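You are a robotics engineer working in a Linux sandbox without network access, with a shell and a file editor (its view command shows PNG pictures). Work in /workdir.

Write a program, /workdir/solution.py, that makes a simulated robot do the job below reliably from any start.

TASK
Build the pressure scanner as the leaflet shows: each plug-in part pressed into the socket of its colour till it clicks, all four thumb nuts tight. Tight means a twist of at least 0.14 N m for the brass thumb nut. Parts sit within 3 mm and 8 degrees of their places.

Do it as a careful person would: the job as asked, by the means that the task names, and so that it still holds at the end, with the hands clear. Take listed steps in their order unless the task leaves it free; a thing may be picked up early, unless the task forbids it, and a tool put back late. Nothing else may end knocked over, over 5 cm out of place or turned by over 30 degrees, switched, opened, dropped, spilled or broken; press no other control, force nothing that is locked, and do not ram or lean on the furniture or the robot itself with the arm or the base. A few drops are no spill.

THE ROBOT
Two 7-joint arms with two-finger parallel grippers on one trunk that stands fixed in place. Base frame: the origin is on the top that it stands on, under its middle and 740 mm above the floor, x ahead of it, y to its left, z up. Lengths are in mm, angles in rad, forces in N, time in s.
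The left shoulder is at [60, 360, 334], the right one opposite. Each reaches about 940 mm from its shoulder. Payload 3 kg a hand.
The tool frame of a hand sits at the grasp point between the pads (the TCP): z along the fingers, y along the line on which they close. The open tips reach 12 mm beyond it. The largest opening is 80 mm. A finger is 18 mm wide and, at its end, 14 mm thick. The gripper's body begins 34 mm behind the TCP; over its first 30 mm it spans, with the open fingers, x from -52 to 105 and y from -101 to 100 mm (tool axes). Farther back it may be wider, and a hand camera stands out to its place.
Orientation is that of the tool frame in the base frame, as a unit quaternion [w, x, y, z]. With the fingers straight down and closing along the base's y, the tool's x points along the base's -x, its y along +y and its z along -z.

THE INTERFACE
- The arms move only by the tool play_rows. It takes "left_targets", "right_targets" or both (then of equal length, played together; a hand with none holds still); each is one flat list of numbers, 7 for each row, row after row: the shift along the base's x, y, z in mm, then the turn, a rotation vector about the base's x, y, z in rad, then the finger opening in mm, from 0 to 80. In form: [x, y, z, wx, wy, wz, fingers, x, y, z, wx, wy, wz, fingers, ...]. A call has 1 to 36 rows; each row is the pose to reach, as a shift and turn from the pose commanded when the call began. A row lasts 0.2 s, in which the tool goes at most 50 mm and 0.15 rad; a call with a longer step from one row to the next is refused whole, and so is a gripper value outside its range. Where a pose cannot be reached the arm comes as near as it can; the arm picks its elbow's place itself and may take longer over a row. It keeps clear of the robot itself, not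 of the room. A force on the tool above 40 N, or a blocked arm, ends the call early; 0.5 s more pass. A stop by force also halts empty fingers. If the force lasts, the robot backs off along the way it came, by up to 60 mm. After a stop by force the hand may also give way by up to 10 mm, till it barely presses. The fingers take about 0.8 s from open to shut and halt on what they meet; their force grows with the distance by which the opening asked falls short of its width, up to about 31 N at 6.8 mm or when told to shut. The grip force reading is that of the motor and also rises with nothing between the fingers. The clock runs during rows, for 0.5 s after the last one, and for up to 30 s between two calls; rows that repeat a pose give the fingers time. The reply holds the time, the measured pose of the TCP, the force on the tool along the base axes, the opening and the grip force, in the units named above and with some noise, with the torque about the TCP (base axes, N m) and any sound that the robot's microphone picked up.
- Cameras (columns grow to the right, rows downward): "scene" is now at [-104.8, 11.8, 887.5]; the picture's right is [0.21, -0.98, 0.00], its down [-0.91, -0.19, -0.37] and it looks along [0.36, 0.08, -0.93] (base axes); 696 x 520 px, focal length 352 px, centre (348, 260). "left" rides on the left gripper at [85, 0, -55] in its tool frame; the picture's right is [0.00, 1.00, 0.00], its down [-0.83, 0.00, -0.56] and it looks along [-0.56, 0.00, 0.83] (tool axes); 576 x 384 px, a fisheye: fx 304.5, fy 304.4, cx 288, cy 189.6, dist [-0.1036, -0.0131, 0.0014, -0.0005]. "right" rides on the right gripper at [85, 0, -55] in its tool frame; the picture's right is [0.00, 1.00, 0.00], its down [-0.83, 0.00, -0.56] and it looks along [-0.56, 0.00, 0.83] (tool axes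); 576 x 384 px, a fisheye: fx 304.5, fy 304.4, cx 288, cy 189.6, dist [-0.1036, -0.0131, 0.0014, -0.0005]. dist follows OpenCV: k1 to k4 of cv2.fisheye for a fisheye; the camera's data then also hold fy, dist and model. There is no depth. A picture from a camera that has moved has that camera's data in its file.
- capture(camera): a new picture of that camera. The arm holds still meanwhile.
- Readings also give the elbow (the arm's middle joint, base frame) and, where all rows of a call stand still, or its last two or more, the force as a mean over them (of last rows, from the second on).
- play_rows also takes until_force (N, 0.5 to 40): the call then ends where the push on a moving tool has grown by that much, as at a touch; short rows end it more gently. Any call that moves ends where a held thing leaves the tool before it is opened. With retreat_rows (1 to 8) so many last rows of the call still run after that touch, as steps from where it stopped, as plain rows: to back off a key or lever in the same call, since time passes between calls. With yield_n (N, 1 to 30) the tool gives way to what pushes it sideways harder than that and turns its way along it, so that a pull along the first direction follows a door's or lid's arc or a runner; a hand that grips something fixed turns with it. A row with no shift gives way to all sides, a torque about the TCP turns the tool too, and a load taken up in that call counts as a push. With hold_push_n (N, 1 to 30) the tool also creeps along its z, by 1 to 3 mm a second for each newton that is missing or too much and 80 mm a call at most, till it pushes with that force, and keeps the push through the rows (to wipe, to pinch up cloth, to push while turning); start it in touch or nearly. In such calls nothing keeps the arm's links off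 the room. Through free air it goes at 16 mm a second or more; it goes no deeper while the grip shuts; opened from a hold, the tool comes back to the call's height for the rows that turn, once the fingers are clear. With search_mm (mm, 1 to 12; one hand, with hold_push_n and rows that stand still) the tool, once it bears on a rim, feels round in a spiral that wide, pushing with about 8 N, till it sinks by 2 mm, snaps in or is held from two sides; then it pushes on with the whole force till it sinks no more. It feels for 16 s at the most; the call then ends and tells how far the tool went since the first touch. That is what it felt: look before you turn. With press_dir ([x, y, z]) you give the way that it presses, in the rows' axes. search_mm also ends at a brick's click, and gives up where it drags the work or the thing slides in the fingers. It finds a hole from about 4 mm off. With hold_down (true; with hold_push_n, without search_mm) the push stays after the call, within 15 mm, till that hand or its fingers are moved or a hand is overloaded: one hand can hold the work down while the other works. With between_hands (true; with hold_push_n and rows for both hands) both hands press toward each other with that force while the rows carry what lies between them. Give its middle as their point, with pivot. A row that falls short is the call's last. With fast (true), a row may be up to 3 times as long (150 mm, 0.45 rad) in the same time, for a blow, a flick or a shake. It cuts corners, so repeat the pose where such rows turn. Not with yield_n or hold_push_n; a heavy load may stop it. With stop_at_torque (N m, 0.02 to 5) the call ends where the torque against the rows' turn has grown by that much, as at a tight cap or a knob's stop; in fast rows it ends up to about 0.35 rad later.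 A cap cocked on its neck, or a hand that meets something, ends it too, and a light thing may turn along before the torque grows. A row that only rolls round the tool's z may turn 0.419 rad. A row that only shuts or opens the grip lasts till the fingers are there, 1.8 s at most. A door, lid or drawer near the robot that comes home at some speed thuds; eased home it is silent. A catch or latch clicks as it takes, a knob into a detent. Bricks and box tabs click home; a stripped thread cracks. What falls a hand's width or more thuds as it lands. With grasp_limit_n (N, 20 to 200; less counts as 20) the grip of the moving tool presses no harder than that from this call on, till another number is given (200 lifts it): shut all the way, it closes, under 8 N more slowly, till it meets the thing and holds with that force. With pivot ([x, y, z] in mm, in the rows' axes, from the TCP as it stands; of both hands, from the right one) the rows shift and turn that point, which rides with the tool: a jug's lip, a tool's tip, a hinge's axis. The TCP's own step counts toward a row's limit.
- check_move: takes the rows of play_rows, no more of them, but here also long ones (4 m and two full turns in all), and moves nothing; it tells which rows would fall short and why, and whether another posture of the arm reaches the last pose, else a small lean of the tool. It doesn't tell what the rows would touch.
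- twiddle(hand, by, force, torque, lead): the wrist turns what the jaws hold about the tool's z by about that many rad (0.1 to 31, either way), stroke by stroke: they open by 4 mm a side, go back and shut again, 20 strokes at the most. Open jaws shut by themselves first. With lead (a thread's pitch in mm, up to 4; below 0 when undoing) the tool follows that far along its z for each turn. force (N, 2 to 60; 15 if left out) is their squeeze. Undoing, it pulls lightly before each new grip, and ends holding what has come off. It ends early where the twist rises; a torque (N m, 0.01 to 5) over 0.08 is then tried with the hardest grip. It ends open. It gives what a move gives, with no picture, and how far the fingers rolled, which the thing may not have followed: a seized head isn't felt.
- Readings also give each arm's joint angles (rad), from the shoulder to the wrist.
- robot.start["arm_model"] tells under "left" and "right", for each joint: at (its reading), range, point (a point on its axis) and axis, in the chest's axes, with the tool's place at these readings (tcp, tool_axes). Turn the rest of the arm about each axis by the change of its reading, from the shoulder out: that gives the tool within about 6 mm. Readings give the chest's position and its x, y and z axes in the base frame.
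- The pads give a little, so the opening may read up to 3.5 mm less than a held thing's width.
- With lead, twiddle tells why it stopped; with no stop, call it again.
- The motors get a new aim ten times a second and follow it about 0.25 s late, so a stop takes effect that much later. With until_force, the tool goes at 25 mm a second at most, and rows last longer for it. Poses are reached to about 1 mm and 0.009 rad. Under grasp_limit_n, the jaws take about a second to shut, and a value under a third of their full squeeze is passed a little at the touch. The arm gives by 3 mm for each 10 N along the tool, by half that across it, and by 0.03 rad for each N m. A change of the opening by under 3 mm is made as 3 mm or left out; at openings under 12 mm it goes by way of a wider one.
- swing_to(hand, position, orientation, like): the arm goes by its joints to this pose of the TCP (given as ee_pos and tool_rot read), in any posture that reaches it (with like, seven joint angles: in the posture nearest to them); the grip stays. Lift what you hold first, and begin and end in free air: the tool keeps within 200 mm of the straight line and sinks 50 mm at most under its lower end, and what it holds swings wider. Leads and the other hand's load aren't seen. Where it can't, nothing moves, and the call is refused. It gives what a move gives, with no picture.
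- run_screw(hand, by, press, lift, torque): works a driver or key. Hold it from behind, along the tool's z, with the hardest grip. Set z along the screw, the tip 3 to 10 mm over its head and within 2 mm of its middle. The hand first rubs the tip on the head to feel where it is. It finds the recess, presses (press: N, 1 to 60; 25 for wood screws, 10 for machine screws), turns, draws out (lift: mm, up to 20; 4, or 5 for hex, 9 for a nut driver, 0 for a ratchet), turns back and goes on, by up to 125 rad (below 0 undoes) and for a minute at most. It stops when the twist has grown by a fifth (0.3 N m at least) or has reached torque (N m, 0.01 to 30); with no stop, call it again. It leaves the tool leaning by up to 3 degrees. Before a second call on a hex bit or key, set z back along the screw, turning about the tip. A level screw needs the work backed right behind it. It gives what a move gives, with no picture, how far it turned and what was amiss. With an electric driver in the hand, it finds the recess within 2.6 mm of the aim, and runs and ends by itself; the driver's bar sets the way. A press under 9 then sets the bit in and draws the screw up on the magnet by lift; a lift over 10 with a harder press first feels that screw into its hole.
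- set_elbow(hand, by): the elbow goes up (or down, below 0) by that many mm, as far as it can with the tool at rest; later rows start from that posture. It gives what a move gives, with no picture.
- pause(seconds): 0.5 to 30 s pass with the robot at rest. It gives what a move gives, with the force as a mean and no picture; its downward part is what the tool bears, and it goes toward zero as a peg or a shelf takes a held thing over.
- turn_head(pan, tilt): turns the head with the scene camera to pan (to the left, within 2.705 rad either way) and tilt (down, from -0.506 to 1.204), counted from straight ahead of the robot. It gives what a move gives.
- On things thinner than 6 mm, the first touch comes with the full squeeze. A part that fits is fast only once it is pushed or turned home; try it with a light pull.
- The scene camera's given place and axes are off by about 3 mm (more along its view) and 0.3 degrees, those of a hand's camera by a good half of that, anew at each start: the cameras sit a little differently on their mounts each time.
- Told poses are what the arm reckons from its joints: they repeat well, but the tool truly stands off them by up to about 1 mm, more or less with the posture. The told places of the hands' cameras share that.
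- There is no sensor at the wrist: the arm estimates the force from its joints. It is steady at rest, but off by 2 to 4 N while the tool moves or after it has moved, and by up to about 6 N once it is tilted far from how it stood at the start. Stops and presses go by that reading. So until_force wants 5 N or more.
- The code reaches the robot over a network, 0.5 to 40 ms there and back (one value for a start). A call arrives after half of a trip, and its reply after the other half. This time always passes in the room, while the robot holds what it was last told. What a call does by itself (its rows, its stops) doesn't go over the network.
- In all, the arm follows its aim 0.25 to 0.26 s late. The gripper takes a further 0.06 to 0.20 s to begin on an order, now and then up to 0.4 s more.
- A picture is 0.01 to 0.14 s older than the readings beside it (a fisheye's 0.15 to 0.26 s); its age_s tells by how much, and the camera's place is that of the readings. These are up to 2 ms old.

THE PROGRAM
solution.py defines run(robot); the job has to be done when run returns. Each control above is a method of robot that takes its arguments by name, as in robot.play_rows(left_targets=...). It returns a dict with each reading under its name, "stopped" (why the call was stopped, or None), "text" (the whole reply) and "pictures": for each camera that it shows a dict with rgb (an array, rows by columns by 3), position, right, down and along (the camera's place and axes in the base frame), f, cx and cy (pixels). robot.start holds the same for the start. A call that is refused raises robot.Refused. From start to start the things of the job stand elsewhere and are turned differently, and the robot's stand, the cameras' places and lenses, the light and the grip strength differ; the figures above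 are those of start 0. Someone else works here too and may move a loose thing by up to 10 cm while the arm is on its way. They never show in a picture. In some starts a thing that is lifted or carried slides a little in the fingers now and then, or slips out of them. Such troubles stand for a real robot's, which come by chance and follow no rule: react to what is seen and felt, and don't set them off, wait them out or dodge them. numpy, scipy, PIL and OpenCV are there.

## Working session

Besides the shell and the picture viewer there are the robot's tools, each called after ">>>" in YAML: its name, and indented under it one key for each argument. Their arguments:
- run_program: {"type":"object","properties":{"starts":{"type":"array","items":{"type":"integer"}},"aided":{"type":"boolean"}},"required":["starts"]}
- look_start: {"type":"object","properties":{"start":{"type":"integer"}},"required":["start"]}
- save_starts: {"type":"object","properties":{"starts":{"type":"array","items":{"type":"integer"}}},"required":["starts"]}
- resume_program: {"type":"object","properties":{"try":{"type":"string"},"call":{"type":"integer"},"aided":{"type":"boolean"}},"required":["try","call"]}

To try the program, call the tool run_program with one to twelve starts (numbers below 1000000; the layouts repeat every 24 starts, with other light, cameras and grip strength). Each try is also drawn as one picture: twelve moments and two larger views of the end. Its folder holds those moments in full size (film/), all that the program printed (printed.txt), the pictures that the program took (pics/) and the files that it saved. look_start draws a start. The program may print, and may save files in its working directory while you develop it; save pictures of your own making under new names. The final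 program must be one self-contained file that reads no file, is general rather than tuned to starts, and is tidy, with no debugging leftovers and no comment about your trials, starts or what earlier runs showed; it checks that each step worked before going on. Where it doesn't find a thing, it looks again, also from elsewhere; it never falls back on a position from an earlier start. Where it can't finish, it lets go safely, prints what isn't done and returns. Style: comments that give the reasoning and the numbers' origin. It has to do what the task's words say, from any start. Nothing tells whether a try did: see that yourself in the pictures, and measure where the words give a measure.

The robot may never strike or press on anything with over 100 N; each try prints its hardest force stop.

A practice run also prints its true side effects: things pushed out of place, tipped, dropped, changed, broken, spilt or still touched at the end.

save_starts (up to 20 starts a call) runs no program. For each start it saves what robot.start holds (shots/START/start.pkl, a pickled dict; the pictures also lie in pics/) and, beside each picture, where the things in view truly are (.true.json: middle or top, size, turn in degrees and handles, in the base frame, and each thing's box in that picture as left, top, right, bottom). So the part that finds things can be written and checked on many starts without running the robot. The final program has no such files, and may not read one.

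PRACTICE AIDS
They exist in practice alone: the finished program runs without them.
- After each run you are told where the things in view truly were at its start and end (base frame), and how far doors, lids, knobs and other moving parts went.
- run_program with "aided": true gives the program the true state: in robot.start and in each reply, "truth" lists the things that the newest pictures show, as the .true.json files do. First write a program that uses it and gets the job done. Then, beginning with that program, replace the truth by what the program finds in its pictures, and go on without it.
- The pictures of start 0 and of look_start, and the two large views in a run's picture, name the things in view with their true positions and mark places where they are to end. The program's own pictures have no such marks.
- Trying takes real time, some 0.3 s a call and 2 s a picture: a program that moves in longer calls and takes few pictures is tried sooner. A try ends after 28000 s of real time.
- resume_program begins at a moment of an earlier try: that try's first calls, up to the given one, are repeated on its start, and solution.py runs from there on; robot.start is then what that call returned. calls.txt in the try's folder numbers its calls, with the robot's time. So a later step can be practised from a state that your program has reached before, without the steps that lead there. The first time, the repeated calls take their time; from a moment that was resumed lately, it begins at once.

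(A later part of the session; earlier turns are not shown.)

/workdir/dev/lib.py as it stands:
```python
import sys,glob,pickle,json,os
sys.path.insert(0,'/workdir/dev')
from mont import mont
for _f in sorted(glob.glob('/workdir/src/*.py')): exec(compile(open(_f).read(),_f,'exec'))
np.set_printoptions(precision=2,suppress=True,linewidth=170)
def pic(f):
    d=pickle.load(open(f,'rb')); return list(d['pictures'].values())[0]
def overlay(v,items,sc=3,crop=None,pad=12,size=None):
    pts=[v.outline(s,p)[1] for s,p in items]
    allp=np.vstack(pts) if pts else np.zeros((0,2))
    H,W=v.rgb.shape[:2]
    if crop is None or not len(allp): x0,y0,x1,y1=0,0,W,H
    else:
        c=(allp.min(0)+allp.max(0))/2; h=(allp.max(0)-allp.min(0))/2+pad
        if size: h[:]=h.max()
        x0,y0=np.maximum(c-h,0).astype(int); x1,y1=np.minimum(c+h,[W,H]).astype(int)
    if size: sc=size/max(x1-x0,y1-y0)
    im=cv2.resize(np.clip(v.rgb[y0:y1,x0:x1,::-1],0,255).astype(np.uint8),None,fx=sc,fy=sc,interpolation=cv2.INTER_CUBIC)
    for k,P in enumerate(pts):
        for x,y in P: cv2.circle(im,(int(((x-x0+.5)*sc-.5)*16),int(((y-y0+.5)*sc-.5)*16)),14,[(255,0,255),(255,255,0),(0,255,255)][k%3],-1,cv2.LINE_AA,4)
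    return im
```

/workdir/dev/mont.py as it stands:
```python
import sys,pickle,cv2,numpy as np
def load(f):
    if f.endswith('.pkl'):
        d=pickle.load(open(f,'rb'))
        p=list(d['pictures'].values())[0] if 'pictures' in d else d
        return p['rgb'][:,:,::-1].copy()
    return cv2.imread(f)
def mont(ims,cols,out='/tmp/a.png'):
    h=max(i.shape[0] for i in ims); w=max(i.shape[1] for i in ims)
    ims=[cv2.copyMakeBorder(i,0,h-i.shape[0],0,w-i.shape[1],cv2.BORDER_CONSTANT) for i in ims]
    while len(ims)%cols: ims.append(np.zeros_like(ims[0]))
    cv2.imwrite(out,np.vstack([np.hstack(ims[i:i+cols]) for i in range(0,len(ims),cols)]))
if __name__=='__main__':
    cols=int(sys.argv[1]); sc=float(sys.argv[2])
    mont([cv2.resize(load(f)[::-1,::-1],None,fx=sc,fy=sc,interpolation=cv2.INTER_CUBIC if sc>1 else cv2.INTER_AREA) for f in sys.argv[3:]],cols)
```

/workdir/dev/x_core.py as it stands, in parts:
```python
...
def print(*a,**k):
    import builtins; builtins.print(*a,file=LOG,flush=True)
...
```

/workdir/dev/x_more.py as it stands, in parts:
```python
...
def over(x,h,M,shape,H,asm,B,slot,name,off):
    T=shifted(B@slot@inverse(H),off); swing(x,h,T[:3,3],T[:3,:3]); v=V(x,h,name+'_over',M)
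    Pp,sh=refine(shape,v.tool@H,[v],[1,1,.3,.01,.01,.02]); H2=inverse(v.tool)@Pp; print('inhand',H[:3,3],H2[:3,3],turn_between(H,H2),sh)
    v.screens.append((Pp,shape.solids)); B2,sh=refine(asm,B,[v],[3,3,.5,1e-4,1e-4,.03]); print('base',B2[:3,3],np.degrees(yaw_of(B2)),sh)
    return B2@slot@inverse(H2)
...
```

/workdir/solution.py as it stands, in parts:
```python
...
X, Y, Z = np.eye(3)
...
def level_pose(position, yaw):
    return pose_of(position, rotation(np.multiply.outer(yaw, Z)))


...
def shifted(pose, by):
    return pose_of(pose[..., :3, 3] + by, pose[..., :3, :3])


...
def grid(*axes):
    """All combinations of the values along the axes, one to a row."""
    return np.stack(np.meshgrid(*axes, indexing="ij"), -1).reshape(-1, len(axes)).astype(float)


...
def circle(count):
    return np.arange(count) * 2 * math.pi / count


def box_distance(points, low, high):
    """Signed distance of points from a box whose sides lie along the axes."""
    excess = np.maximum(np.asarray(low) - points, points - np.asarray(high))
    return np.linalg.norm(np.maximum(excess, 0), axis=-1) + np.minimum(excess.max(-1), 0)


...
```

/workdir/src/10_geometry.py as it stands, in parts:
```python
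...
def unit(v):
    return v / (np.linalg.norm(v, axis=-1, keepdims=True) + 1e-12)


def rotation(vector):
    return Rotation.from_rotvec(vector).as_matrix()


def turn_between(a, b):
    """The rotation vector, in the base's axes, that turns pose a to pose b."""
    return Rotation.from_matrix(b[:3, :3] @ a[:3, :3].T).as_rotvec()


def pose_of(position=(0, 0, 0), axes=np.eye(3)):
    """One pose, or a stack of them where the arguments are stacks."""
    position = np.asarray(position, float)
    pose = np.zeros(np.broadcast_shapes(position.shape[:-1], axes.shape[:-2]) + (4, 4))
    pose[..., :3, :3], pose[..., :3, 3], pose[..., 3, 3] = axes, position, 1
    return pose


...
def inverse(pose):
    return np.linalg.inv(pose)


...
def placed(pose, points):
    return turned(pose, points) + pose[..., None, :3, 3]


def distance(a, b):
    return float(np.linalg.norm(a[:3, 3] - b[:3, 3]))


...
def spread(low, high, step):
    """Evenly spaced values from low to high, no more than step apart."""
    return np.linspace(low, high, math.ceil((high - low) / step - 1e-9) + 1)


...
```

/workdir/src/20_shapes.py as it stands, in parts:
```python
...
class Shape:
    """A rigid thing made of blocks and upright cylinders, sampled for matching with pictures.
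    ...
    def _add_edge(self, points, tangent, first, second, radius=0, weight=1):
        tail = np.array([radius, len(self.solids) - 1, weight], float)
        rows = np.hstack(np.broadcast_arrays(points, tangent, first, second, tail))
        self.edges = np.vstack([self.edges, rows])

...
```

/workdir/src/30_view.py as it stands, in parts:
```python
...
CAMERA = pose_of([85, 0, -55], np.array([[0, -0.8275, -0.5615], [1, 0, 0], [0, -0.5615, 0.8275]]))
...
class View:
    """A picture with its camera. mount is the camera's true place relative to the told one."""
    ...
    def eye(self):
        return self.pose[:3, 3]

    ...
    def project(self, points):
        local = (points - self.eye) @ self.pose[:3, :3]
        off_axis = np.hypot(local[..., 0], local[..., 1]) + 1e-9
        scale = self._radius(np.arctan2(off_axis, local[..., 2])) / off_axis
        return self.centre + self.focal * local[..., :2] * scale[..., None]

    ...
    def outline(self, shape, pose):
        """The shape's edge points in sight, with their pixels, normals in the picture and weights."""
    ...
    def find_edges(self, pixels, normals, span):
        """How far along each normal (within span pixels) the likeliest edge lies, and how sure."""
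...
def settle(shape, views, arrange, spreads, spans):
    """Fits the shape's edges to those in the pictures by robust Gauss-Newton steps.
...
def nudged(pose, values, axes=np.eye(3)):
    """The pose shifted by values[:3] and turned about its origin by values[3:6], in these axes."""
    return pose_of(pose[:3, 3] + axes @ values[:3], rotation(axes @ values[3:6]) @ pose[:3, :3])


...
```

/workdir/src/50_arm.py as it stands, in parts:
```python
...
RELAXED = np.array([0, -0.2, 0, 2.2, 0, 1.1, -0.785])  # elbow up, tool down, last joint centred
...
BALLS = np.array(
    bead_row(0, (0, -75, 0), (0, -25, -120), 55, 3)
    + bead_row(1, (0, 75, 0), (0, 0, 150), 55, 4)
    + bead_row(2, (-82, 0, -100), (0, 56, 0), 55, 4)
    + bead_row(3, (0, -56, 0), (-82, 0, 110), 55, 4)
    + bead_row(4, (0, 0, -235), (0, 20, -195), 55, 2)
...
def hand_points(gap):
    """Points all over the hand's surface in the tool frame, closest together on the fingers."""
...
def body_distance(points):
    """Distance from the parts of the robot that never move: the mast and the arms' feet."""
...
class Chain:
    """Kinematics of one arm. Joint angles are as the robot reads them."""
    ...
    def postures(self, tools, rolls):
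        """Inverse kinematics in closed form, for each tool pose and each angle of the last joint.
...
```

View /tmp/a.png

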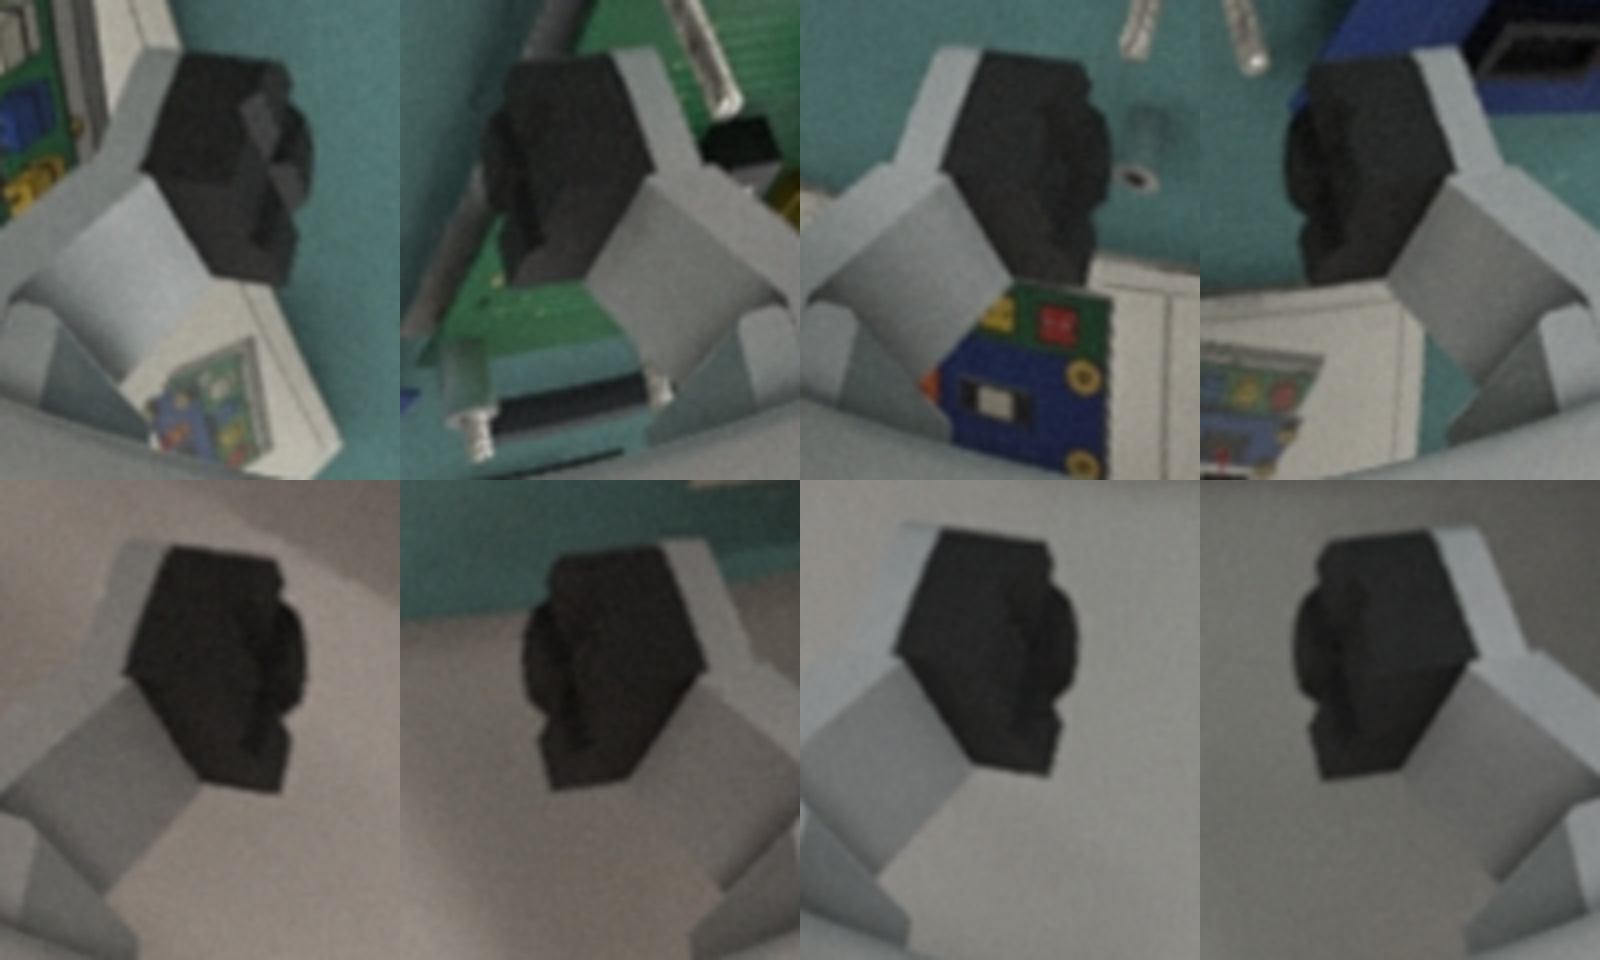

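```bash
cd /workdir && cat > /tmp/t.py <<'E'
exec(open('/workdir/dev/lib.py').read())
from scipy.optimize import least_squares
def pads(gap,p):
    hx,yo,zf,zb=p
    s=Shape(1); s.solids=np.zeros((1,2,3))+[0,0,500]
    ids=[]
    for side in(-1,1):
        c=np.array([[hx,gap/2+3,zf],[hx,gap/2+yo,zf],[hx,gap/2+yo,zb],[-hx,gap/2+yo,zb],[-hx,gap/2+3,zb]])*[1,side,1]
        for k,(a,b) in enumerate(zip(c,c[1:])):
            s._add_edge(np.linspace(a,b,12)[1:-1],unit(b-a),X,-Z); ids+=[k+2*(side+1)]*10
    return s,np.array(ids)
V=[]
for s in sorted(os.listdir('shots'),key=int):
    d=pickle.load(open(f'shots/{s}/start.pkl','rb'))
    for h in('left','right'): V.append((s,h,View(d['pictures'][h]),d[h+'_finger_gap']))
p=np.array([9,11,12,-8.])
def cal(v,g,p):
    s,ids=pads(g,p); T=v.told@inverse(CAMERA)
    def arr(x): v.pose=v.told@pose_of(x); return [T]
    x,cov,sh=settle(s,[v],arr,[3,3,4],(14,10,6,3,2,1.5,1.5))
    return x,sh,s,T
for it in range(4):
    X0=[];D=[]
    for s_,h,v,g in V:
        x,sh,s,T=cal(v,80,p); pts,px,n,w=v.outline(s,T); o,su=v.find_edges(px,n,3); X0.append(x); D.append((v,T,px+o[:,None]*n,n,su,sh))
    def res(z):
        P=pads(80,z[:4])[0].edges[:,:3]; xs=z[4:].reshape(-1,3); r=[]
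        for (v,T,tg,n,su,sh),x in zip(D,xs):
            v.pose=v.told@pose_of(x); r.append(((v.project(placed(T,P))-tg)*n).sum(1)*su)
        return np.concatenate(r+[xs.mean(0)*30])
    z=least_squares(res,np.r_[p,np.ravel(X0)],loss='soft_l1',f_scale=.5,max_nfev=6).x; p=z[:4]; print(p,np.median(np.abs(res(z))))
xs=z[4:].reshape(-1,3); print(xs.mean(0),xs.std(0),np.abs(xs).max(0))
for (s,h,v,g),x,d in zip(V,xs,D):
    if s in('2','19') or d[5]<.7: print(s,h,x,round(d[5],2))
print([ (m[:3,3],Rotation.from_matrix(m[:3,:3]).as_rotvec()*1000) for m in pickle.load(open('/tmp/mounts.pkl','rb'))])
for f in sorted(glob.glob('runs/011_start19/*_hover.pkl')+glob.glob('runs/010_start19/cal*.pkl')): print(f,cal(View(pic(f)),80,p)[:2])
E
time python3 /tmp/t.py
```

```text
[ 9.78 10.45 11.32 -7.63] 0.12047282811124532
[ 9.51  8.53 12.33 -5.84] 0.11539305197484949
[ 9.58  8.8  13.18 -5.26] 0.104918385257813
[ 9.56  8.7  13.4  -5.14] 0.10421876713635947
[0.16 0.06 0.02] [0.99 0.97 1.82] [2.38 2.41 4.58]
0 left [-0.19  0.46  3.87] 0.66
0 right [ 0.44 -0.58 -0.07] 0.64
1 left [-0.88 -1.79  1.64] 0.58
1 right [ 0.46 -0.47  1.22] 0.66
2 left [ 0.32  0.09 -1.83] 0.69
2 right [-0.85  0.79 -1.01] 0.69
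3 left [-0.22 -0.64 -2.92] 0.63
3 right [-1.62  0.03  2.49] 0.61
4 left [-0.02  0.25  2.25] 0.66
4 right [0.97 0.92 1.49] 0.63
5 left [1.44 1.63 0.41] 0.55
6 left [ 0.38  1.21 -0.57] 0.64
6 right [-0.55 -0.37  0.39] 0.57
7 left [ 1.11 -1.48  1.56] 0.58
7 right [1.46 1.34 1.95] 0.66
9 left [-1.01 -1.76 -1.43] 0.48
9 right [-0.33  0.92 -2.96] 0.58
10 left [-0.44  0.25  1.18] 0.6
11 left [0.41 0.16 0.59] 0.64
11 right [-0.08 -0.94 -0.33] 0.66
12 right [ 0.86  0.51 -1.78] 0.61
13 left [ 1.07 -0.99  1.9 ] 0.48
13 right [ 0.85  1.18 -0.53] 0.57
14 right [-2.05  0.59  2.39] 0.66
15 left [ 1.1   0.08 -2.93] 0.66
15 right [ 0.25 -0.46 -0.56] 0.63
16 left [ 0.4  -2.13  1.13] 0.56
16 right [ 1.12  0.3  -0.72] 0.64
17 left [-0.08  0.13 -1.9 ] 0.65
17 right [-1.7   0.81  3.19] 0.63
18 left [ 1.32  0.47 -0.01] 0.58
18 right [-0.46 -0.91 -0.32] 0.65
19 left [ 1.15  0.73 -0.73] 0.58
19 right [ 0.19 -0.26 -4.58] 0.64
20 left [0.96 1.08 1.83] 0.62
20 right [-1.    0.4  -3.14] 0.64
21 left [-0.9  -0.2   1.33] 0.59
21 right [-0.78  1.37  1.56] 0.58
22 left [-0.55 -0.43 -2.03] 0.66
22 right [-1.13 -2.41  0.91] 0.66
23 left [ 1.1   0.49 -0.91] 0.66
23 right [ 0.53 -0.37 -1.33] 0.65
24 left [-0.86  0.31 -1.31] 0.6
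24 right [ 1.88 -0.16  0.49] 0.62
26 left [ 2.2  -0.67  2.24] 0.57
26 right [-1.08  1.49  2.43] 0.65
50 left [ 2.38 -0.97  0.64] 0.66
50 right [-0.56  1.28  1.24] 0.64
[(array([ 1.47, -2.45,  0.62]), array([-2.17, -3.79, -1.41])), (array([-0.84,  0.7 , -1.31]), array([-1.39,  1.71,  1.64]))]
runs/010_start19/calright0.pkl (array([ 0.19, -0.24, -4.56]), 0.5904671143132914)
runs/010_start19/calright1.pkl (array([ 0.19, -0.26, -4.54]), 0.6039977411880575)
runs/010_start19/calright2.pkl (array([ 0.18, -0.26, -4.53]), 0.6305365142208874)
runs/010_start19/calright3.pkl (array([ 0.2 , -0.33, -4.47]), 0.5252136319832682)
runs/011_start19/blue_hover.pkl (array([ 0.23, -2.95, -0.48]), 0.49818619525937435)
runs/011_start19/sp0_hover.pkl (array([ 0.18, -0.27, -4.55]), 0.6426516479794483)
runs/011_start19/sp1_hover.pkl (array([ 0.21, -0.34, -4.71]), 0.6360596796955645)
runs/011_start19/sp2_hover.pkl (array([ 0.26, -3.04, -0.89]), 0.5233705745728195)
runs/011_start19/sp3_hover.pkl (array([ 0.25, -3.04, -0.9 ]), 0.4945839928655499)
runs/011_start19/yellow_hover.pkl (array([ 0.15, -0.29, -4.57]), 0.6483800194501788)
real	0m12.401s
user	0m14.637s
sys	0m0.519s
```

```bash
cd /workdir && cat > src/60_motion.py <<'E'

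# --------------------------------------------------------------------------------------- motion

OPEN = 80
DOWN = np.diag([-1.0, 1.0, -1.0])


class Setback(Exception):
    """A step did not work out; the caller looks again and retries."""


def hand_axes(yaw, pitch=0.0):
    """Fingers down, turned by yaw, then pitched about their closing line (camera going up)."""
    return rotation(np.multiply.outer(yaw, Z)) @ DOWN @ rotation(np.multiply.outer(pitch, Y))


class Link:
    """The calls to the robot, with its newest readings and the sounds heard so far."""

    def __init__(self, robot):
        self.robot, self.readings, self.sounds = robot, robot.start, []

    def call(self, control, **arguments):
        self.readings = getattr(self.robot, control)(**arguments)
        if self.readings.get("heard"):
            self.sounds.append(str(self.readings["heard"]))
        return self.readings["stopped"]


class Arm:
    """One arm with its hand and camera. Its moves return why they were stopped, or None."""

    def __init__(self, link, side):
        self.link, self.side = link, side
        self.chain = Chain(link.readings["arm_model"][side], link.readings["chest position"])
        self.aim = self.tool  # the commanded pose, from which rows count
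        self.opening = OPEN
        self.mount = np.eye(4)

    def reading(self, name):
        return np.array(self.link.readings[f"{self.side}_{name}"], float)

    @property
    def tool(self):
        axes = Rotation.from_quat(np.roll(self.reading("tool_rot"), -1)).as_matrix()
        return pose_of(self.reading("ee_pos"), axes)

    @property
    def joints(self):
        return self.reading("joint angles")

    @property
    def gap(self):
        return float(self.reading("finger_gap"))

    def _play(self, shift, turn, count, **options):
        rows = np.linspace(0, 1, count + 1)[1:, None] * np.concatenate([shift, turn])
        targets = np.column_stack([rows, np.full(count, self.opening)]).ravel().tolist()
        stopped = self.link.call("play_rows", **{f"{self.side}_targets": targets}, **options)
        self.aim = nudged(self.aim, rows[-1])
        if stopped or distance(self.aim, self.tool) > 2:  # twice what the arm may miss a pose by
            self.aim = self.tool
        return stopped

    def move(self, goal, step=30, **options):
        """Goes straight to the pose, step mm a row."""
        shift, turn = goal[:3, 3] - self.aim[:3, 3], turn_between(self.aim, goal)
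        count = math.ceil(max(np.linalg.norm(shift) / step, np.linalg.norm(turn) / 0.12, 1))
        return self._play(shift, turn, min(count, 36), **options)

    def stay(self, rows=1, **options):
        return self._play(np.zeros(3), np.zeros(3), rows, **options)

    def roll(self, angle, shift=np.zeros(3), step=0.4, **options):
        """Turns about the fingers' direction, clockwise as seen from the wrist."""
        return self._play(shift, angle * self.aim[:3, 2], max(math.ceil(abs(angle) / step), 1), **options)

    def grip(self, opening):
        self.opening = opening
        return self.stay()

    def swing(self, joints, splits=5):
        """Goes straight in the joints. The robot refuses some long swings, but takes their halves."""
        goal = self.chain.links(joints)[-1]
        orientation = np.roll(Rotation.from_matrix(goal[:3, :3]).as_quat(), 1)
        try:
            stopped = self.link.call("swing_to", hand=self.side, position=goal[:3, 3].tolist(),
                                     orientation=orientation.tolist(), like=joints.tolist())
        except self.link.robot.Refused:
            if not splits:
                raise Setback("the arm finds no way") from None
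            return self.swing((self.joints + joints) / 2, splits - 1) or self.swing(joints, splits - 1)
        self.aim = self.tool if stopped else goal
        return stopped

    def look(self):
        time.sleep(0.6)  # the arm settles, and a fisheye's picture is up to 0.26 s old
        picture = self.link.robot.capture(camera=self.side)["pictures"][self.side]
        return View(picture, self.mount, self.gap)
E
python3 - <<'E'
s=open('/workdir/src/50_arm.py').read()
s+='''
    def balls(self, joints):
        """Middles of the arm's BALLS, for one posture or a stack."""
        links = self.links(joints)[..., BALLS[:, 0].astype(int), :, :]
        middles = BALLS[:, None, 1:4] * [1, self.sense[0], 1]  # the arms are mirror images
        return placed(links, middles)[..., 0, :]

    def strain(self, joints):
        """How awkward postures are: infinite near a joint's limit or with the wrist turned over."""
        margin = np.minimum(joints - self.low, self.high - joints)
        strain = np.square(joints - RELAXED) @ [0.1, 0.1, 0.6, 0, 0.5, 0, 0.02]
        # The elbow is all but straight at 0.5 rad, long before its limit.
        margin[..., 3] = np.minimum(margin[..., 3], joints[..., 3] - 0.55)
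        strain = strain + 30 * np.square(np.maximum(0.35 - margin, 0)).sum(-1)
        usable = (margin.min(-1) > 0.1) & (np.abs(joints[..., 4]) < 1.7) & (joints[..., 5] > 0)
        return np.where(usable, strain, np.inf)

    def solve(self, tools, near=None):
        """The best posture for each tool pose, and its strain; with near, close to that posture."""
        options = self.postures(tools, spread(self.low[6], self.high[6], 0.03))
        costs = self.strain(options)
        ranks = costs if near is None else costs + 3 * np.square(options - near[..., None, :]).sum(-1)
        best = np.arange(len(tools)), np.nan_to_num(ranks, nan=np.inf).argmin(1)
        return np.nan_to_num(options[best]), costs[best]
'''
open('/workdir/src/50_arm.py','w').write(s)
E
cat > /tmp/t.py <<'E'
exec(open('/workdir/dev/lib.py').read())
d=pickle.load(open('/workdir/shots/19/start.pkl','rb'))
C={h:Chain(d['arm_model'][h],[0,0,334]) for h in('left','right')}
for h,x,y in (('right',170,-520),('right',430,-420),('right',430,-120),('right',170,-170),('left',170,170),('left',430,130),('left',400,400)):
  for yaw in (0,-.5,.5):
    R=hand_axes(yaw,.6); T=pose_of(np.array([x,y,400])-R@CAMERA[:3,3],R)
    t=time.time(); q,c=C[h].solve(T[None]); print(h,x,y,yaw,q,c,T[:3,3],(body_distance(C[h].balls(q[0])[7:])-BALLS[7:,4]).min().round(),body_distance(placed(T,hand_points(80))).min().round(),round(time.time()-t,4))
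for q in ([-.9,-.5,0,2.3,0,1.34,-.785],[-.6,-.6,0,2.4,0,1.34,-.785],[-.5,-.8,0,2.5,0,1.44,0]): print(C['right'].links(np.array(q))[-1][:3,3],C['left'].links(np.array(q))[-1][:3,3])
P=[]
for s in os.listdir('shots'):
    d=pickle.load(open(f'shots/{s}/start.pkl','rb')); P.append(d['left_ee_pos']+d['right_ee_pos'])
print(np.min(P,0),np.max(P,0))
E
python3 /tmp/t.py
```

```text
right 170 -520 0 [[-0.42 -0.71 -0.11  2.76 -0.34  1.64 -0.41]] [0.28] [ 209.1  -520.    306.61] 187.0 121.0 0.0026
right 170 -520 -0.5 [[-0.7  -0.59 -0.05  2.67 -0.16  1.65 -0.2 ]] [0.09] [ 204.31 -538.74  306.61] 190.0 149.0 0.0019
right 170 -520 0.5 [[ 0.59 -1.25 -0.73  2.82 -0.77  2.09 -0.14]] [1.29] [ 204.31 -501.26  306.61] 149.0 98.0 0.0017
right 430 -420 0 [[ 1.28  0.02 -1.4   2.1  -0.05  1.64 -0.11]] [1.35] [ 469.1  -420.    306.61] 235.0 331.0 0.0016
right 430 -420 -0.5 [[ 0.73 -0.02 -0.98  2.12  0.12  1.62  0.22]] [0.67] [ 464.31 -438.74  306.61] 235.0 330.0 0.0016
right 430 -420 0.5 [[-0.26 -0.07  0.29  2.19 -0.25  1.56 -0.41]] [0.09] [ 464.31 -401.26  306.61] 235.0 311.0 0.0016
right 430 -120 0 [[ 0.46  0.14 -0.04  1.93  0.24  1.63  0.37]] [0.09] [ 469.1  -120.    306.61] 233.0 381.0 0.0016
right 430 -120 -0.5 [[ 1.34  0.01 -1.02  2.12  0.44  1.46  0.67]] [0.94] [ 464.31 -138.74  306.61] 235.0 336.0 0.0015
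right 430 -120 0.5 [[0.43 0.2  0.14 1.84 0.01 1.7  0.07]] [0.06] [ 464.31 -101.26  306.61] 230.0 393.0 0.0015
right 170 -170 0 [[ 0.53 -0.65  0.09  2.73  0.37  1.59  0.49]] [0.2] [ 209.1  -170.    306.61] 202.0 140.0 0.0014
right 170 -170 -0.5 [[-0.34 -1.1   0.65  2.82  0.79  1.93  0.37]] [1.22] [ 204.31 -188.74  306.61] 119.0 107.0 0.0014
right 170 -170 0.5 [[ 0.76 -0.52  0.06  2.62  0.2   1.62  0.25]] [0.11] [ 204.31 -151.26  306.61] 198.0 168.0 0.0014
left 170 170 0 [[ 0.53 -0.65  0.09  2.73  0.37  1.59  0.49]] [0.2] [209.1  170.   306.61] 202.0 140.0 0.0015
left 170 170 -0.5 [[ 0.76 -0.52  0.06  2.62  0.2   1.62  0.25]] [0.11] [204.31 151.26 306.61] 198.0 168.0 0.0014
left 170 170 0.5 [[-0.34 -1.1   0.65  2.82  0.79  1.93  0.37]] [1.22] [204.31 188.74 306.61] 119.0 107.0 0.0014
left 430 130 0 [[0.3  0.13 0.12 1.94 0.22 1.62 0.37]] [0.08] [469.1  130.   306.61] 233.0 377.0 0.0014
left 430 130 -0.5 [[0.53 0.19 0.02 1.86 0.02 1.7  0.04]] [0.06] [464.31 111.26 306.61] 231.0 388.0 0.0014
left 430 130 0.5 [[ 1.71 -0.01 -1.4   2.13  0.41  1.46  0.67]] [1.6] [464.31 148.74 306.61] 235.0 333.0 0.0014
left 400 400 0 [[-0.26 -0.09  0.18  2.21 -0.03  1.62 -0.08]] [0.04] [439.1  400.   306.61] 234.0 303.0 0.0014
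left 400 400 -0.5 [[ 0.14 -0.15 -0.07  2.28 -0.24  1.57 -0.35]] [0.04] [434.31 381.26 306.61] 233.0 282.0 0.0014
left 400 400 0.5 [[-0.29 -0.11  0.05  2.23  0.15  1.6   0.22]] [0.04] [434.31 418.74 306.61] 234.0 295.0 0.0014
[ 309.85 -674.85  437.11] [309.85 674.85 437.11]
[ 365.95 -569.31  427.63] [365.95 569.31 427.63]
[ 332.54 -508.89  438.82] [332.54 508.89 438.82]
[ 482.1 -107.   245.5  367.4 -562.3  244.1] [ 672.8  453.1  344.2  663.  -119.1  349.8]
```

```bash
cd /workdir && python3 - <<'E'
s=open('/workdir/src/50_arm.py').read()
s=s[:s.index("    def solve(")]+'''    def solve(self, tools, near=None):
        """The best posture for each tool pose, and its strain; with near, close to that posture."""
        rolls = spread(self.low[6], self.high[6], 0.05)
        for _ in range(2):  # twice, as an upright upper arm twists a lot for a little roll
            options = self.postures(tools, rolls)
            strains = self.strain(options)
            ranks = strains + (0 if near is None else 3 * np.square(options - near[..., None, :]).sum(-1))
            best = np.arange(len(tools)), np.where(np.isnan(ranks), np.inf, ranks).argmin(1)
            rolls = options[best][:, 6:] + spread(-0.05, 0.05, 0.002)
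        return np.nan_to_num(options[best]), strains[best]
'''
open('/workdir/src/50_arm.py','w').write(s)
E
cat > src/70_space.py <<'E'

# ---------------------------------------------------------------------------------------- space

CLUTTER = 28  # no small part, rail or holder on the table is taller
NOTHING = np.zeros((0, 3))
PARKED = np.array([-0.8, -0.6, 0, 2.3, 0, 1.44, -0.4])  # high up and turned outward


def ball_distance(points, middles, radii):
    squares = np.square(points).sum(-1)[..., None] + np.square(middles).sum(-1)[..., None, :]
    squares -= 2 * points @ np.swapaxes(middles, -1, -2)
    return (np.sqrt(np.abs(squares)) - radii).min(-1)


class Space:
    """Knows what stands in the way, and takes the arms around it, one arm at a time."""

    def __init__(self, arms):
        self.arms = arms
        self.obstacles = {}  # name: (pose, boxes)
        self.floor = CLUTTER  # travelling hands stay above this

    def other(self, arm):
        return self.arms[arm is self.arms[0]]

    def distance(self, points, skip=()):
        """How far points are from the robot's fixed parts and the obstacles."""
        nearest = body_distance(points)
        for name, (pose, boxes) in self.obstacles.items():
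            if name not in skip:
                local = (points - pose[:3, 3]) @ pose[:3, :3]
                for box in boxes:
                    nearest = np.minimum(nearest, box_distance(local, *box))
        return nearest

    def arm_clearance(self, arm, joints):
        """For each posture, the least room round the arm's links and between them and the hand."""
        balls = arm.chain.balls(joints)
        hand = placed(arm.chain.links(joints)[:, -1], hand_points(OPEN)[::3])
        inner = BALLS[:, 0] < 2
        outer = np.minimum(self.distance(balls[:, ~inner]), balls[:, ~inner, 2] - CLUTTER)
        return np.minimum((outer - BALLS[~inner, 4]).min(1),
                          ball_distance(hand, balls[:, inner], BALLS[inner, 4]).min(1))

    def clearance(self, arm, joints, load=NOTHING):
        """For each posture in free air, the least room round arm, hand and load."""
        hand = placed(arm.chain.links(joints)[:, -1], np.vstack([hand_points(arm.gap), load]))
        room = np.minimum(self.distance(hand), hand[..., 2] - self.floor).min(1)
        return np.minimum(room, self.arm_clearance(arm, joints))

    def _leg_clearance(self, arm, start, end, load):
        joints = np.linspace(start, end, math.ceil(np.abs(end - start).max() / 0.07) + 2)
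        other = self.other(arm)
        # A ball of 125 mm, 70 mm behind the TCP, holds a whole hand with its camera.
        radii = np.append(BALLS[:, 4], 125)
        mine, theirs = (np.concatenate([chain.balls(q), placed(chain.links(q)[..., -1, :, :], -70 * Z[None])], -2)
                        for chain, q in ((arm.chain, joints), (other.chain, other.joints)))
        between = (ball_distance(mine, theirs, radii) - radii).min(1)
        room = np.minimum(self.clearance(arm, joints, load), between)
        # Where it starts or ends in a narrow place, it only must not get narrower.
        return room.min(), min(room[0], room[-1])

    def route(self, arm, goal, load):
        """Postures to swing through: straight if there is room, else by way of higher ones."""
        start = arm.joints

        def raised(joints, rise):
            via, strain = arm.chain.solve(shifted(arm.chain.links(joints)[-1:], rise * Z), joints)
            return via[0] if np.isfinite(strain[0]) else joints

        def ways():
            middle = (start + goal) / 2
            yield []
            for rise in (25, 60, 130):
                yield [raised(middle, rise)]
                yield [raised(start, rise), raised(goal, rise)]
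            for lean in (0.2, -0.3):
                hub = np.array([middle[0] + middle[2], lean, 0, 1.9 - lean, 0, 1.24, middle[6]])
                yield [raised(start, 100), hub, raised(goal, 100)]

        needed = min(12, *(self._leg_clearance(arm, end, end, load)[0] - 2 for end in (start, goal)))
        for way in ways():
            stops = [start, *way, goal]
            if all(self._leg_clearance(arm, a, b, load)[0] >= needed for a, b in zip(stops, stops[1:])):
                return stops[1:]
        raise Setback("there is no free way for the arm")

    def travel(self, arm, goal, load=NOTHING):
        if goal is not PARKED:
            self.park(self.other(arm))
        for joints in self.route(arm, goal, load):
            if arm.swing(joints):
                raise Setback("the arm was stopped on its way")

    def park(self, arm):
        if np.abs(arm.joints - PARKED).max() > 0.3:
            self.travel(arm, PARKED)

    def viewpoint(self, target, reach, pitches, arms=None, yaws=circle(16), away_from=None):
        """An arm and a posture from which its camera looks at the target from that far off."""
        choices = grid(yaws, pitches)
        axes = hand_axes(*choices.T)
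        eyes = target - reach * axes @ CAMERA[:3, 2]
        tools = pose_of(eyes - axes @ CAMERA[:3, 3], axes)
        liking = 2 * np.abs(choices[:, 1] - pitches[0])
        if away_from is not None:
            liking += 20 * np.maximum(unit(eyes - target) @ unit(away_from - target) - 0.8, 0)
        liking[self.distance(np.linspace(target, eyes, 12)[4:]).min(0) < 12] = np.inf
        options = []
        for arm in arms or self.arms:
            joints, strain = arm.chain.solve(tools)
            cost = liking + strain + 0.3 * np.abs(joints - arm.joints).max(1)
            cost += 0.5 * (np.abs(arm.joints - PARKED).max() < 0.3)
            options += [(cost[k], arm, joints[k]) for k in np.flatnonzero(np.isfinite(cost))]
        for _, arm, joints in sorted(options, key=lambda option: option[0]):
            if self.clearance(arm, joints[None])[0] > 15:
                return arm, joints
        raise Setback("there is no room to look from")
E
cat > /tmp/e.py <<'E'
import pickle
LOG=open('log.txt','w')
def log(*a): print(*a,file=LOG,flush=True)
def run(robot):
    t00=time.time()
    link=Link(robot); arms=[Arm(link,'right'),Arm(link,'left')]; sp=Space(arms); truth={}
    def note(r):
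        for t in r.get('truth',[]): truth[(t['name'],tuple(np.round(np.array(t['centre'])/8)) if 'nut' in t['name'] or 'spacer' in t['name'] else 0)]=t
    note(robot.start)
    def look(arm,name):
        time.sleep(.6); r=robot.capture(camera=arm.side); note(r); r['gap']=arm.gap; r['joints']={a.side:a.joints for a in arms}
        pickle.dump(r,open(name+'.pkl','wb')); log(name,link.readings['time'],round(time.time()-t00,1),arm.side,arm.joints)
    sp.floor=275
    for a in arms: a.move(shifted(a.aim,(max(340-a.aim[2,3],0))*Z))
    k=0
    for a,pts in ((arms[0],((170,-520),(430,-420),(430,-120),(170,-170))),(arms[1],((400,400),(430,130),(170,170)))):
        for x,y in pts:
            sp.travel(*sp.viewpoint(np.array([x,y,0.]),410,[.6],[a],np.array([-.3,0,.3]))); look(a,'survey%d'%k); k+=1
    for (n,_),t in truth.items():
        yaw=np.radians(t['yaw']); c=np.array(t['centre'])
        if n=='leaflet' and abs(c[1])<400:
            P=level_pose(c*[1,1,0],yaw+np.pi/2)@pose_of([-100,0,0],rotation(-.94*Y)); sp.obstacles[n]=(P,np.array([[[0,-215,-200],[335,215,0]]]))
        if 'board' in n and ('sensor' in n or 'logger' in n) or n=='scanner base': sp.obstacles[n]=(level_pose(c*[1,1,0],yaw),np.array([[[-75,-52,0],[75,52,55]]]))
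    if 'leaflet' not in sp.obstacles: log('noleaflet'); return
    sp.floor=CLUTTER
    k=0
    for (n,_),t in list(truth.items()):
        small=any(w in n for w in('pressure','spacer','thumb','controller mod','terminal'))
        if (small and (t['tilt']>3 or t['foot_top_z'][0]>1 or hash(n+str(_))%4==0)) or n in('scanner base','sensor board','logger board'):
            c=np.array(t['centre']); nm=n.split()[0]+str(k); k+=1
            try:
                a,q=sp.viewpoint(c,190 if small else 230,[.6,.3,0]); sp.travel(a,q); look(a,nm+'_a')
                if small: a,q=sp.viewpoint(c,160,[0,.3,.6,.9],away_from=(a.tool@CAMERA)[:3,3]); sp.travel(a,q); look(a,nm+'_b')
            except Setback as e: log(nm,c,e)
    pickle.dump(list(truth.values()),open('truth.pkl','wb'))
E
sed -i "s/        for t in r.get('truth',\[\]): truth\[/        for t in [t for t in r.get('truth',[]) if t['name']!='leaflet' or abs(t['centre'][1])<400]: truth[/" /tmp/e.py
cat src/*.py /tmp/e.py > solution.py; cp /tmp/e.py dev/collect.py
```

```text
(no output)
```

>>> run_program:
  starts: [2,11]
  aided: true

```text
start 2: the program ran to its end; ended at 26 s after 18 calls; force stops 0; side effects: none; picture: runs/021_start2/film.png
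truly, at the start (base frame, mm): scanner base middle [280.0, -84.0, 28.0], turned -90.0 degrees; sensor board middle [141.0, 153.0, 15.0], turned 27.0 degrees; logger board middle [375.0, 170.0, 20.0], turned -91.0 degrees; steel spacer middle [103.0, 24.0, 10.0], turned 107.0 degrees; steel spacer middle [293.0, -402.0, 10.0], turned -28.0 degrees; steel spacer middle [178.0, -51.0, 10.0], turned -179.0 degrees; steel spacer middle [100.0, -144.0, 10.0], turned 180.0 degrees; red pressure sensor middle [309.0, -368.0, 9.0], turned -45.0 degrees; yellow pressure sensor middle [373.0, -448.0, 12.0], turned -171.0 degrees; blue pressure sensor middle [374.0, 49.0, 12.0], turned -100.0 degrees; white pressure sensor middle [367.0, -155.0, 12.0], turned -138.0 degrees; controller module middle [424.0, -261.0, 8.0], turned -73.0 degrees; terminal block middle [320.0, -219.0, 8.0], turned 165.0 degrees; brass thumb nut middle [313.0, 139.0, 6.0], turned -77.0 degrees; brass thumb nut middle [155.0, -167.0, 6.0], turned -76.0 degrees; brass thumb nut middle [153.0, -265.0, 6.0], turned 60.0 degrees
truly, at the end (base frame, mm): scanner base middle [280.0, -84.0, 28.0], turned -90.0 degrees; sensor board middle [141.0, 153.0, 15.0], turned 27.0 degrees; logger board middle [375.0, 170.0, 20.0], turned -91.0 degrees; steel spacer middle [103.0, 24.0, 10.0], turned 107.0 degrees; steel spacer middle [293.0, -402.0, 10.0], turned -28.0 degrees; steel spacer middle [178.0, -51.0, 10.0], turned -179.0 degrees; steel spacer middle [100.0, -144.0, 10.0], turned 180.0 degrees; red pressure sensor middle [309.0, -368.0, 9.0], turned -45.0 degrees; yellow pressure sensor middle [373.0, -448.0, 12.0], turned -171.0 degrees; blue pressure sensor middle [374.0, 49.0, 12.0], turned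 -100.0 degrees; white pressure sensor middle [367.0, -155.0, 12.0], turned -138.0 degrees; controller module middle [424.0, -261.0, 8.0], turned -73.0 degrees; terminal block middle [320.0, -219.0, 8.0], turned 165.0 degrees; brass thumb nut middle [313.0, 139.0, 6.0], turned -77.0 degrees; brass thumb nut middle [155.0, -167.0, 6.0], turned -76.0 degrees; brass thumb nut middle [153.0, -265.0, 6.0], turned 60.0 degrees

start 11: the program ran to its end; ended at 61 s after 48 calls; force stops 0; side effects: none; picture: runs/021_start11/film.png
truly, at the start (base frame, mm): scanner base middle [279.0, 128.0, 28.0], turned 6.0 degrees; sensor board middle [125.0, 102.0, 8.0], turned 83.0 degrees; logger board middle [244.0, 280.0, 20.0], turned 17.0 degrees; steel spacer middle [341.0, -18.0, 10.0], turned -67.0 degrees; steel spacer middle [402.0, -66.0, 10.0], turned 153.0 degrees; steel spacer middle [232.0, -71.0, 10.0], turned -41.0 degrees; steel spacer middle [311.0, 20.0, 10.0], turned 102.0 degrees; blue pressure sensor middle [289.0, -305.0, 9.0], turned -178.0 degrees; white pressure sensor middle [309.0, -164.0, 9.0], turned 167.0 degrees; controller module middle [445.0, -334.0, 8.0], turned 178.0 degrees; terminal block middle [389.0, 51.0, 10.0], turned 83.0 degrees; brass thumb nut middle [403.0, 137.0, 6.0], turned -98.0 degrees; brass thumb nut middle [410.0, 327.0, 6.0], turned 50.0 degrees; brass thumb nut middle [302.0, 255.0, 6.0], turned 36.0 degrees; leaflet middle [557.0, 70.0, 133.0], turned -91.0 degrees
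truly, at the end (base frame, mm): scanner base middle [279.0, 128.0, 28.0], turned 6.0 degrees; sensor board middle [125.0, 102.0, 8.0], turned 83.0 degrees; logger board middle [244.0, 280.0, 20.0], turned 17.0 degrees; steel spacer middle [341.0, -18.0, 10.0], turned -67.0 degrees; steel spacer middle [402.0, -66.0, 10.0], turned 153.0 degrees; steel spacer middle [232.0, -71.0, 10.0], turned -41.0 degrees; steel spacer middle [311.0, 20.0, 10.0], turned 102.0 degrees; red pressure sensor middle [167.0, -38.0, 12.0], turned 71.0 degrees; yellow pressure sensor middle [147.0, -139.0, 12.0], turned -13.0 degrees; blue pressure sensor middle [289.0, -305.0, 9.0], turned -178.0 degrees; white pressure sensor middle [309.0, -164.0, 9.0], turned 167.0 degrees; controller module middle [445.0, -334.0, 8.0], turned 178.0 degrees; terminal block middle [389.0, 51.0, 10.0], turned 83.0 degrees; brass thumb nut middle [403.0, 137.0, 6.0], turned -98.0 degrees; brass thumb nut middle [124.0, -30.0, 6.0], turned -2.0 degrees; brass thumb nut middle [410.0, 327.0, 6.0], turned 50.0 degrees
```

```bash
cd /workdir; for d in $(ls -d runs/* | tail -2); do echo $d; cut -c1-40 $d/log.txt | tr '\n' ';'; ls -l --time-style=full-iso $d/survey0.pkl $d/log.txt; done
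```

```text
runs/021_start11
survey0 7.0 6.1 right [-0.609 -0.635 -0.;survey1 9.4 9.5 right [-0.044 -0.031  0.;survey2 12.3 12.8 right [0.428 0.183 0.0;survey3 15.8 16.6 right [ 0.641 -0.564  ;survey4 22.1 22.6 left [-0.143 -0.098 -0;survey5 24.3 25.6 left [0.325 0.129 0.08;survey6 26.9 29.0 left [ 0.642 -0.569  0;scanner0_a 29.3 32.3 left [0.6   0.056 0;sensor1_a 31.6 35.3 left [ 0.82  -0.044 ;logger2_a 34.0 38.4 left [ 0.337 -0.216 ;steel3_a 36.6 41.6 left [0.644 0.412 0.1;steel3_b 39.2 44.7 left [ 0.764  0.159  ;blue4_a 42.5 47.9 left [0.799 0.84  0.33;blue4 [ 289. -305.    9.] the arm finds ;white5_a 47.6 53.4 left [0.712 0.672 0.2;white5_b 49.8 56.4 left [ 1.012  0.475  ;brass6_a 52.0 59.4 left [1.005 0.349 0.2;brass6_b 60.5 65.3 right [ 0.976  0.023 ;-rw-r--r-- 1 agent agent   1270 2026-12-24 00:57:58.017247847 +0000 runs/021_start11/log.txt
-rw-r--r-- 1 agent agent 666566 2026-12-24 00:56:58.795979799 +0000 runs/021_start11/survey0.pkl
runs/021_start2
survey0 6.2 5.5 right [-0.599 -0.642 -0.;survey1 8.5 8.8 right [-0.042 -0.03   0.;survey2 11.4 12.1 right [0.407 0.187 0.0;survey3 14.8 15.8 right [ 0.641 -0.567  ;survey4 20.3 21.7 left [-0.166 -0.094 -0;survey5 22.6 24.8 left [0.314 0.131 0.09;survey6 25.2 27.9 left [ 0.648 -0.572  0;noleaflet;-rw-r--r-- 1 agent agent    514 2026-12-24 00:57:20.155151936 +0000 runs/021_start2/log.txt
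-rw-r--r-- 1 agent agent 666566 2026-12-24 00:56:57.734100389 +0000 runs/021_start2/survey0.pkl
```

```bash
cd /workdir/runs/021_start11 && python3 ../../dev/mont.py 3 1 survey?.pkl blue4_a.pkl white5_b.pkl
```

```text
(no output)
```

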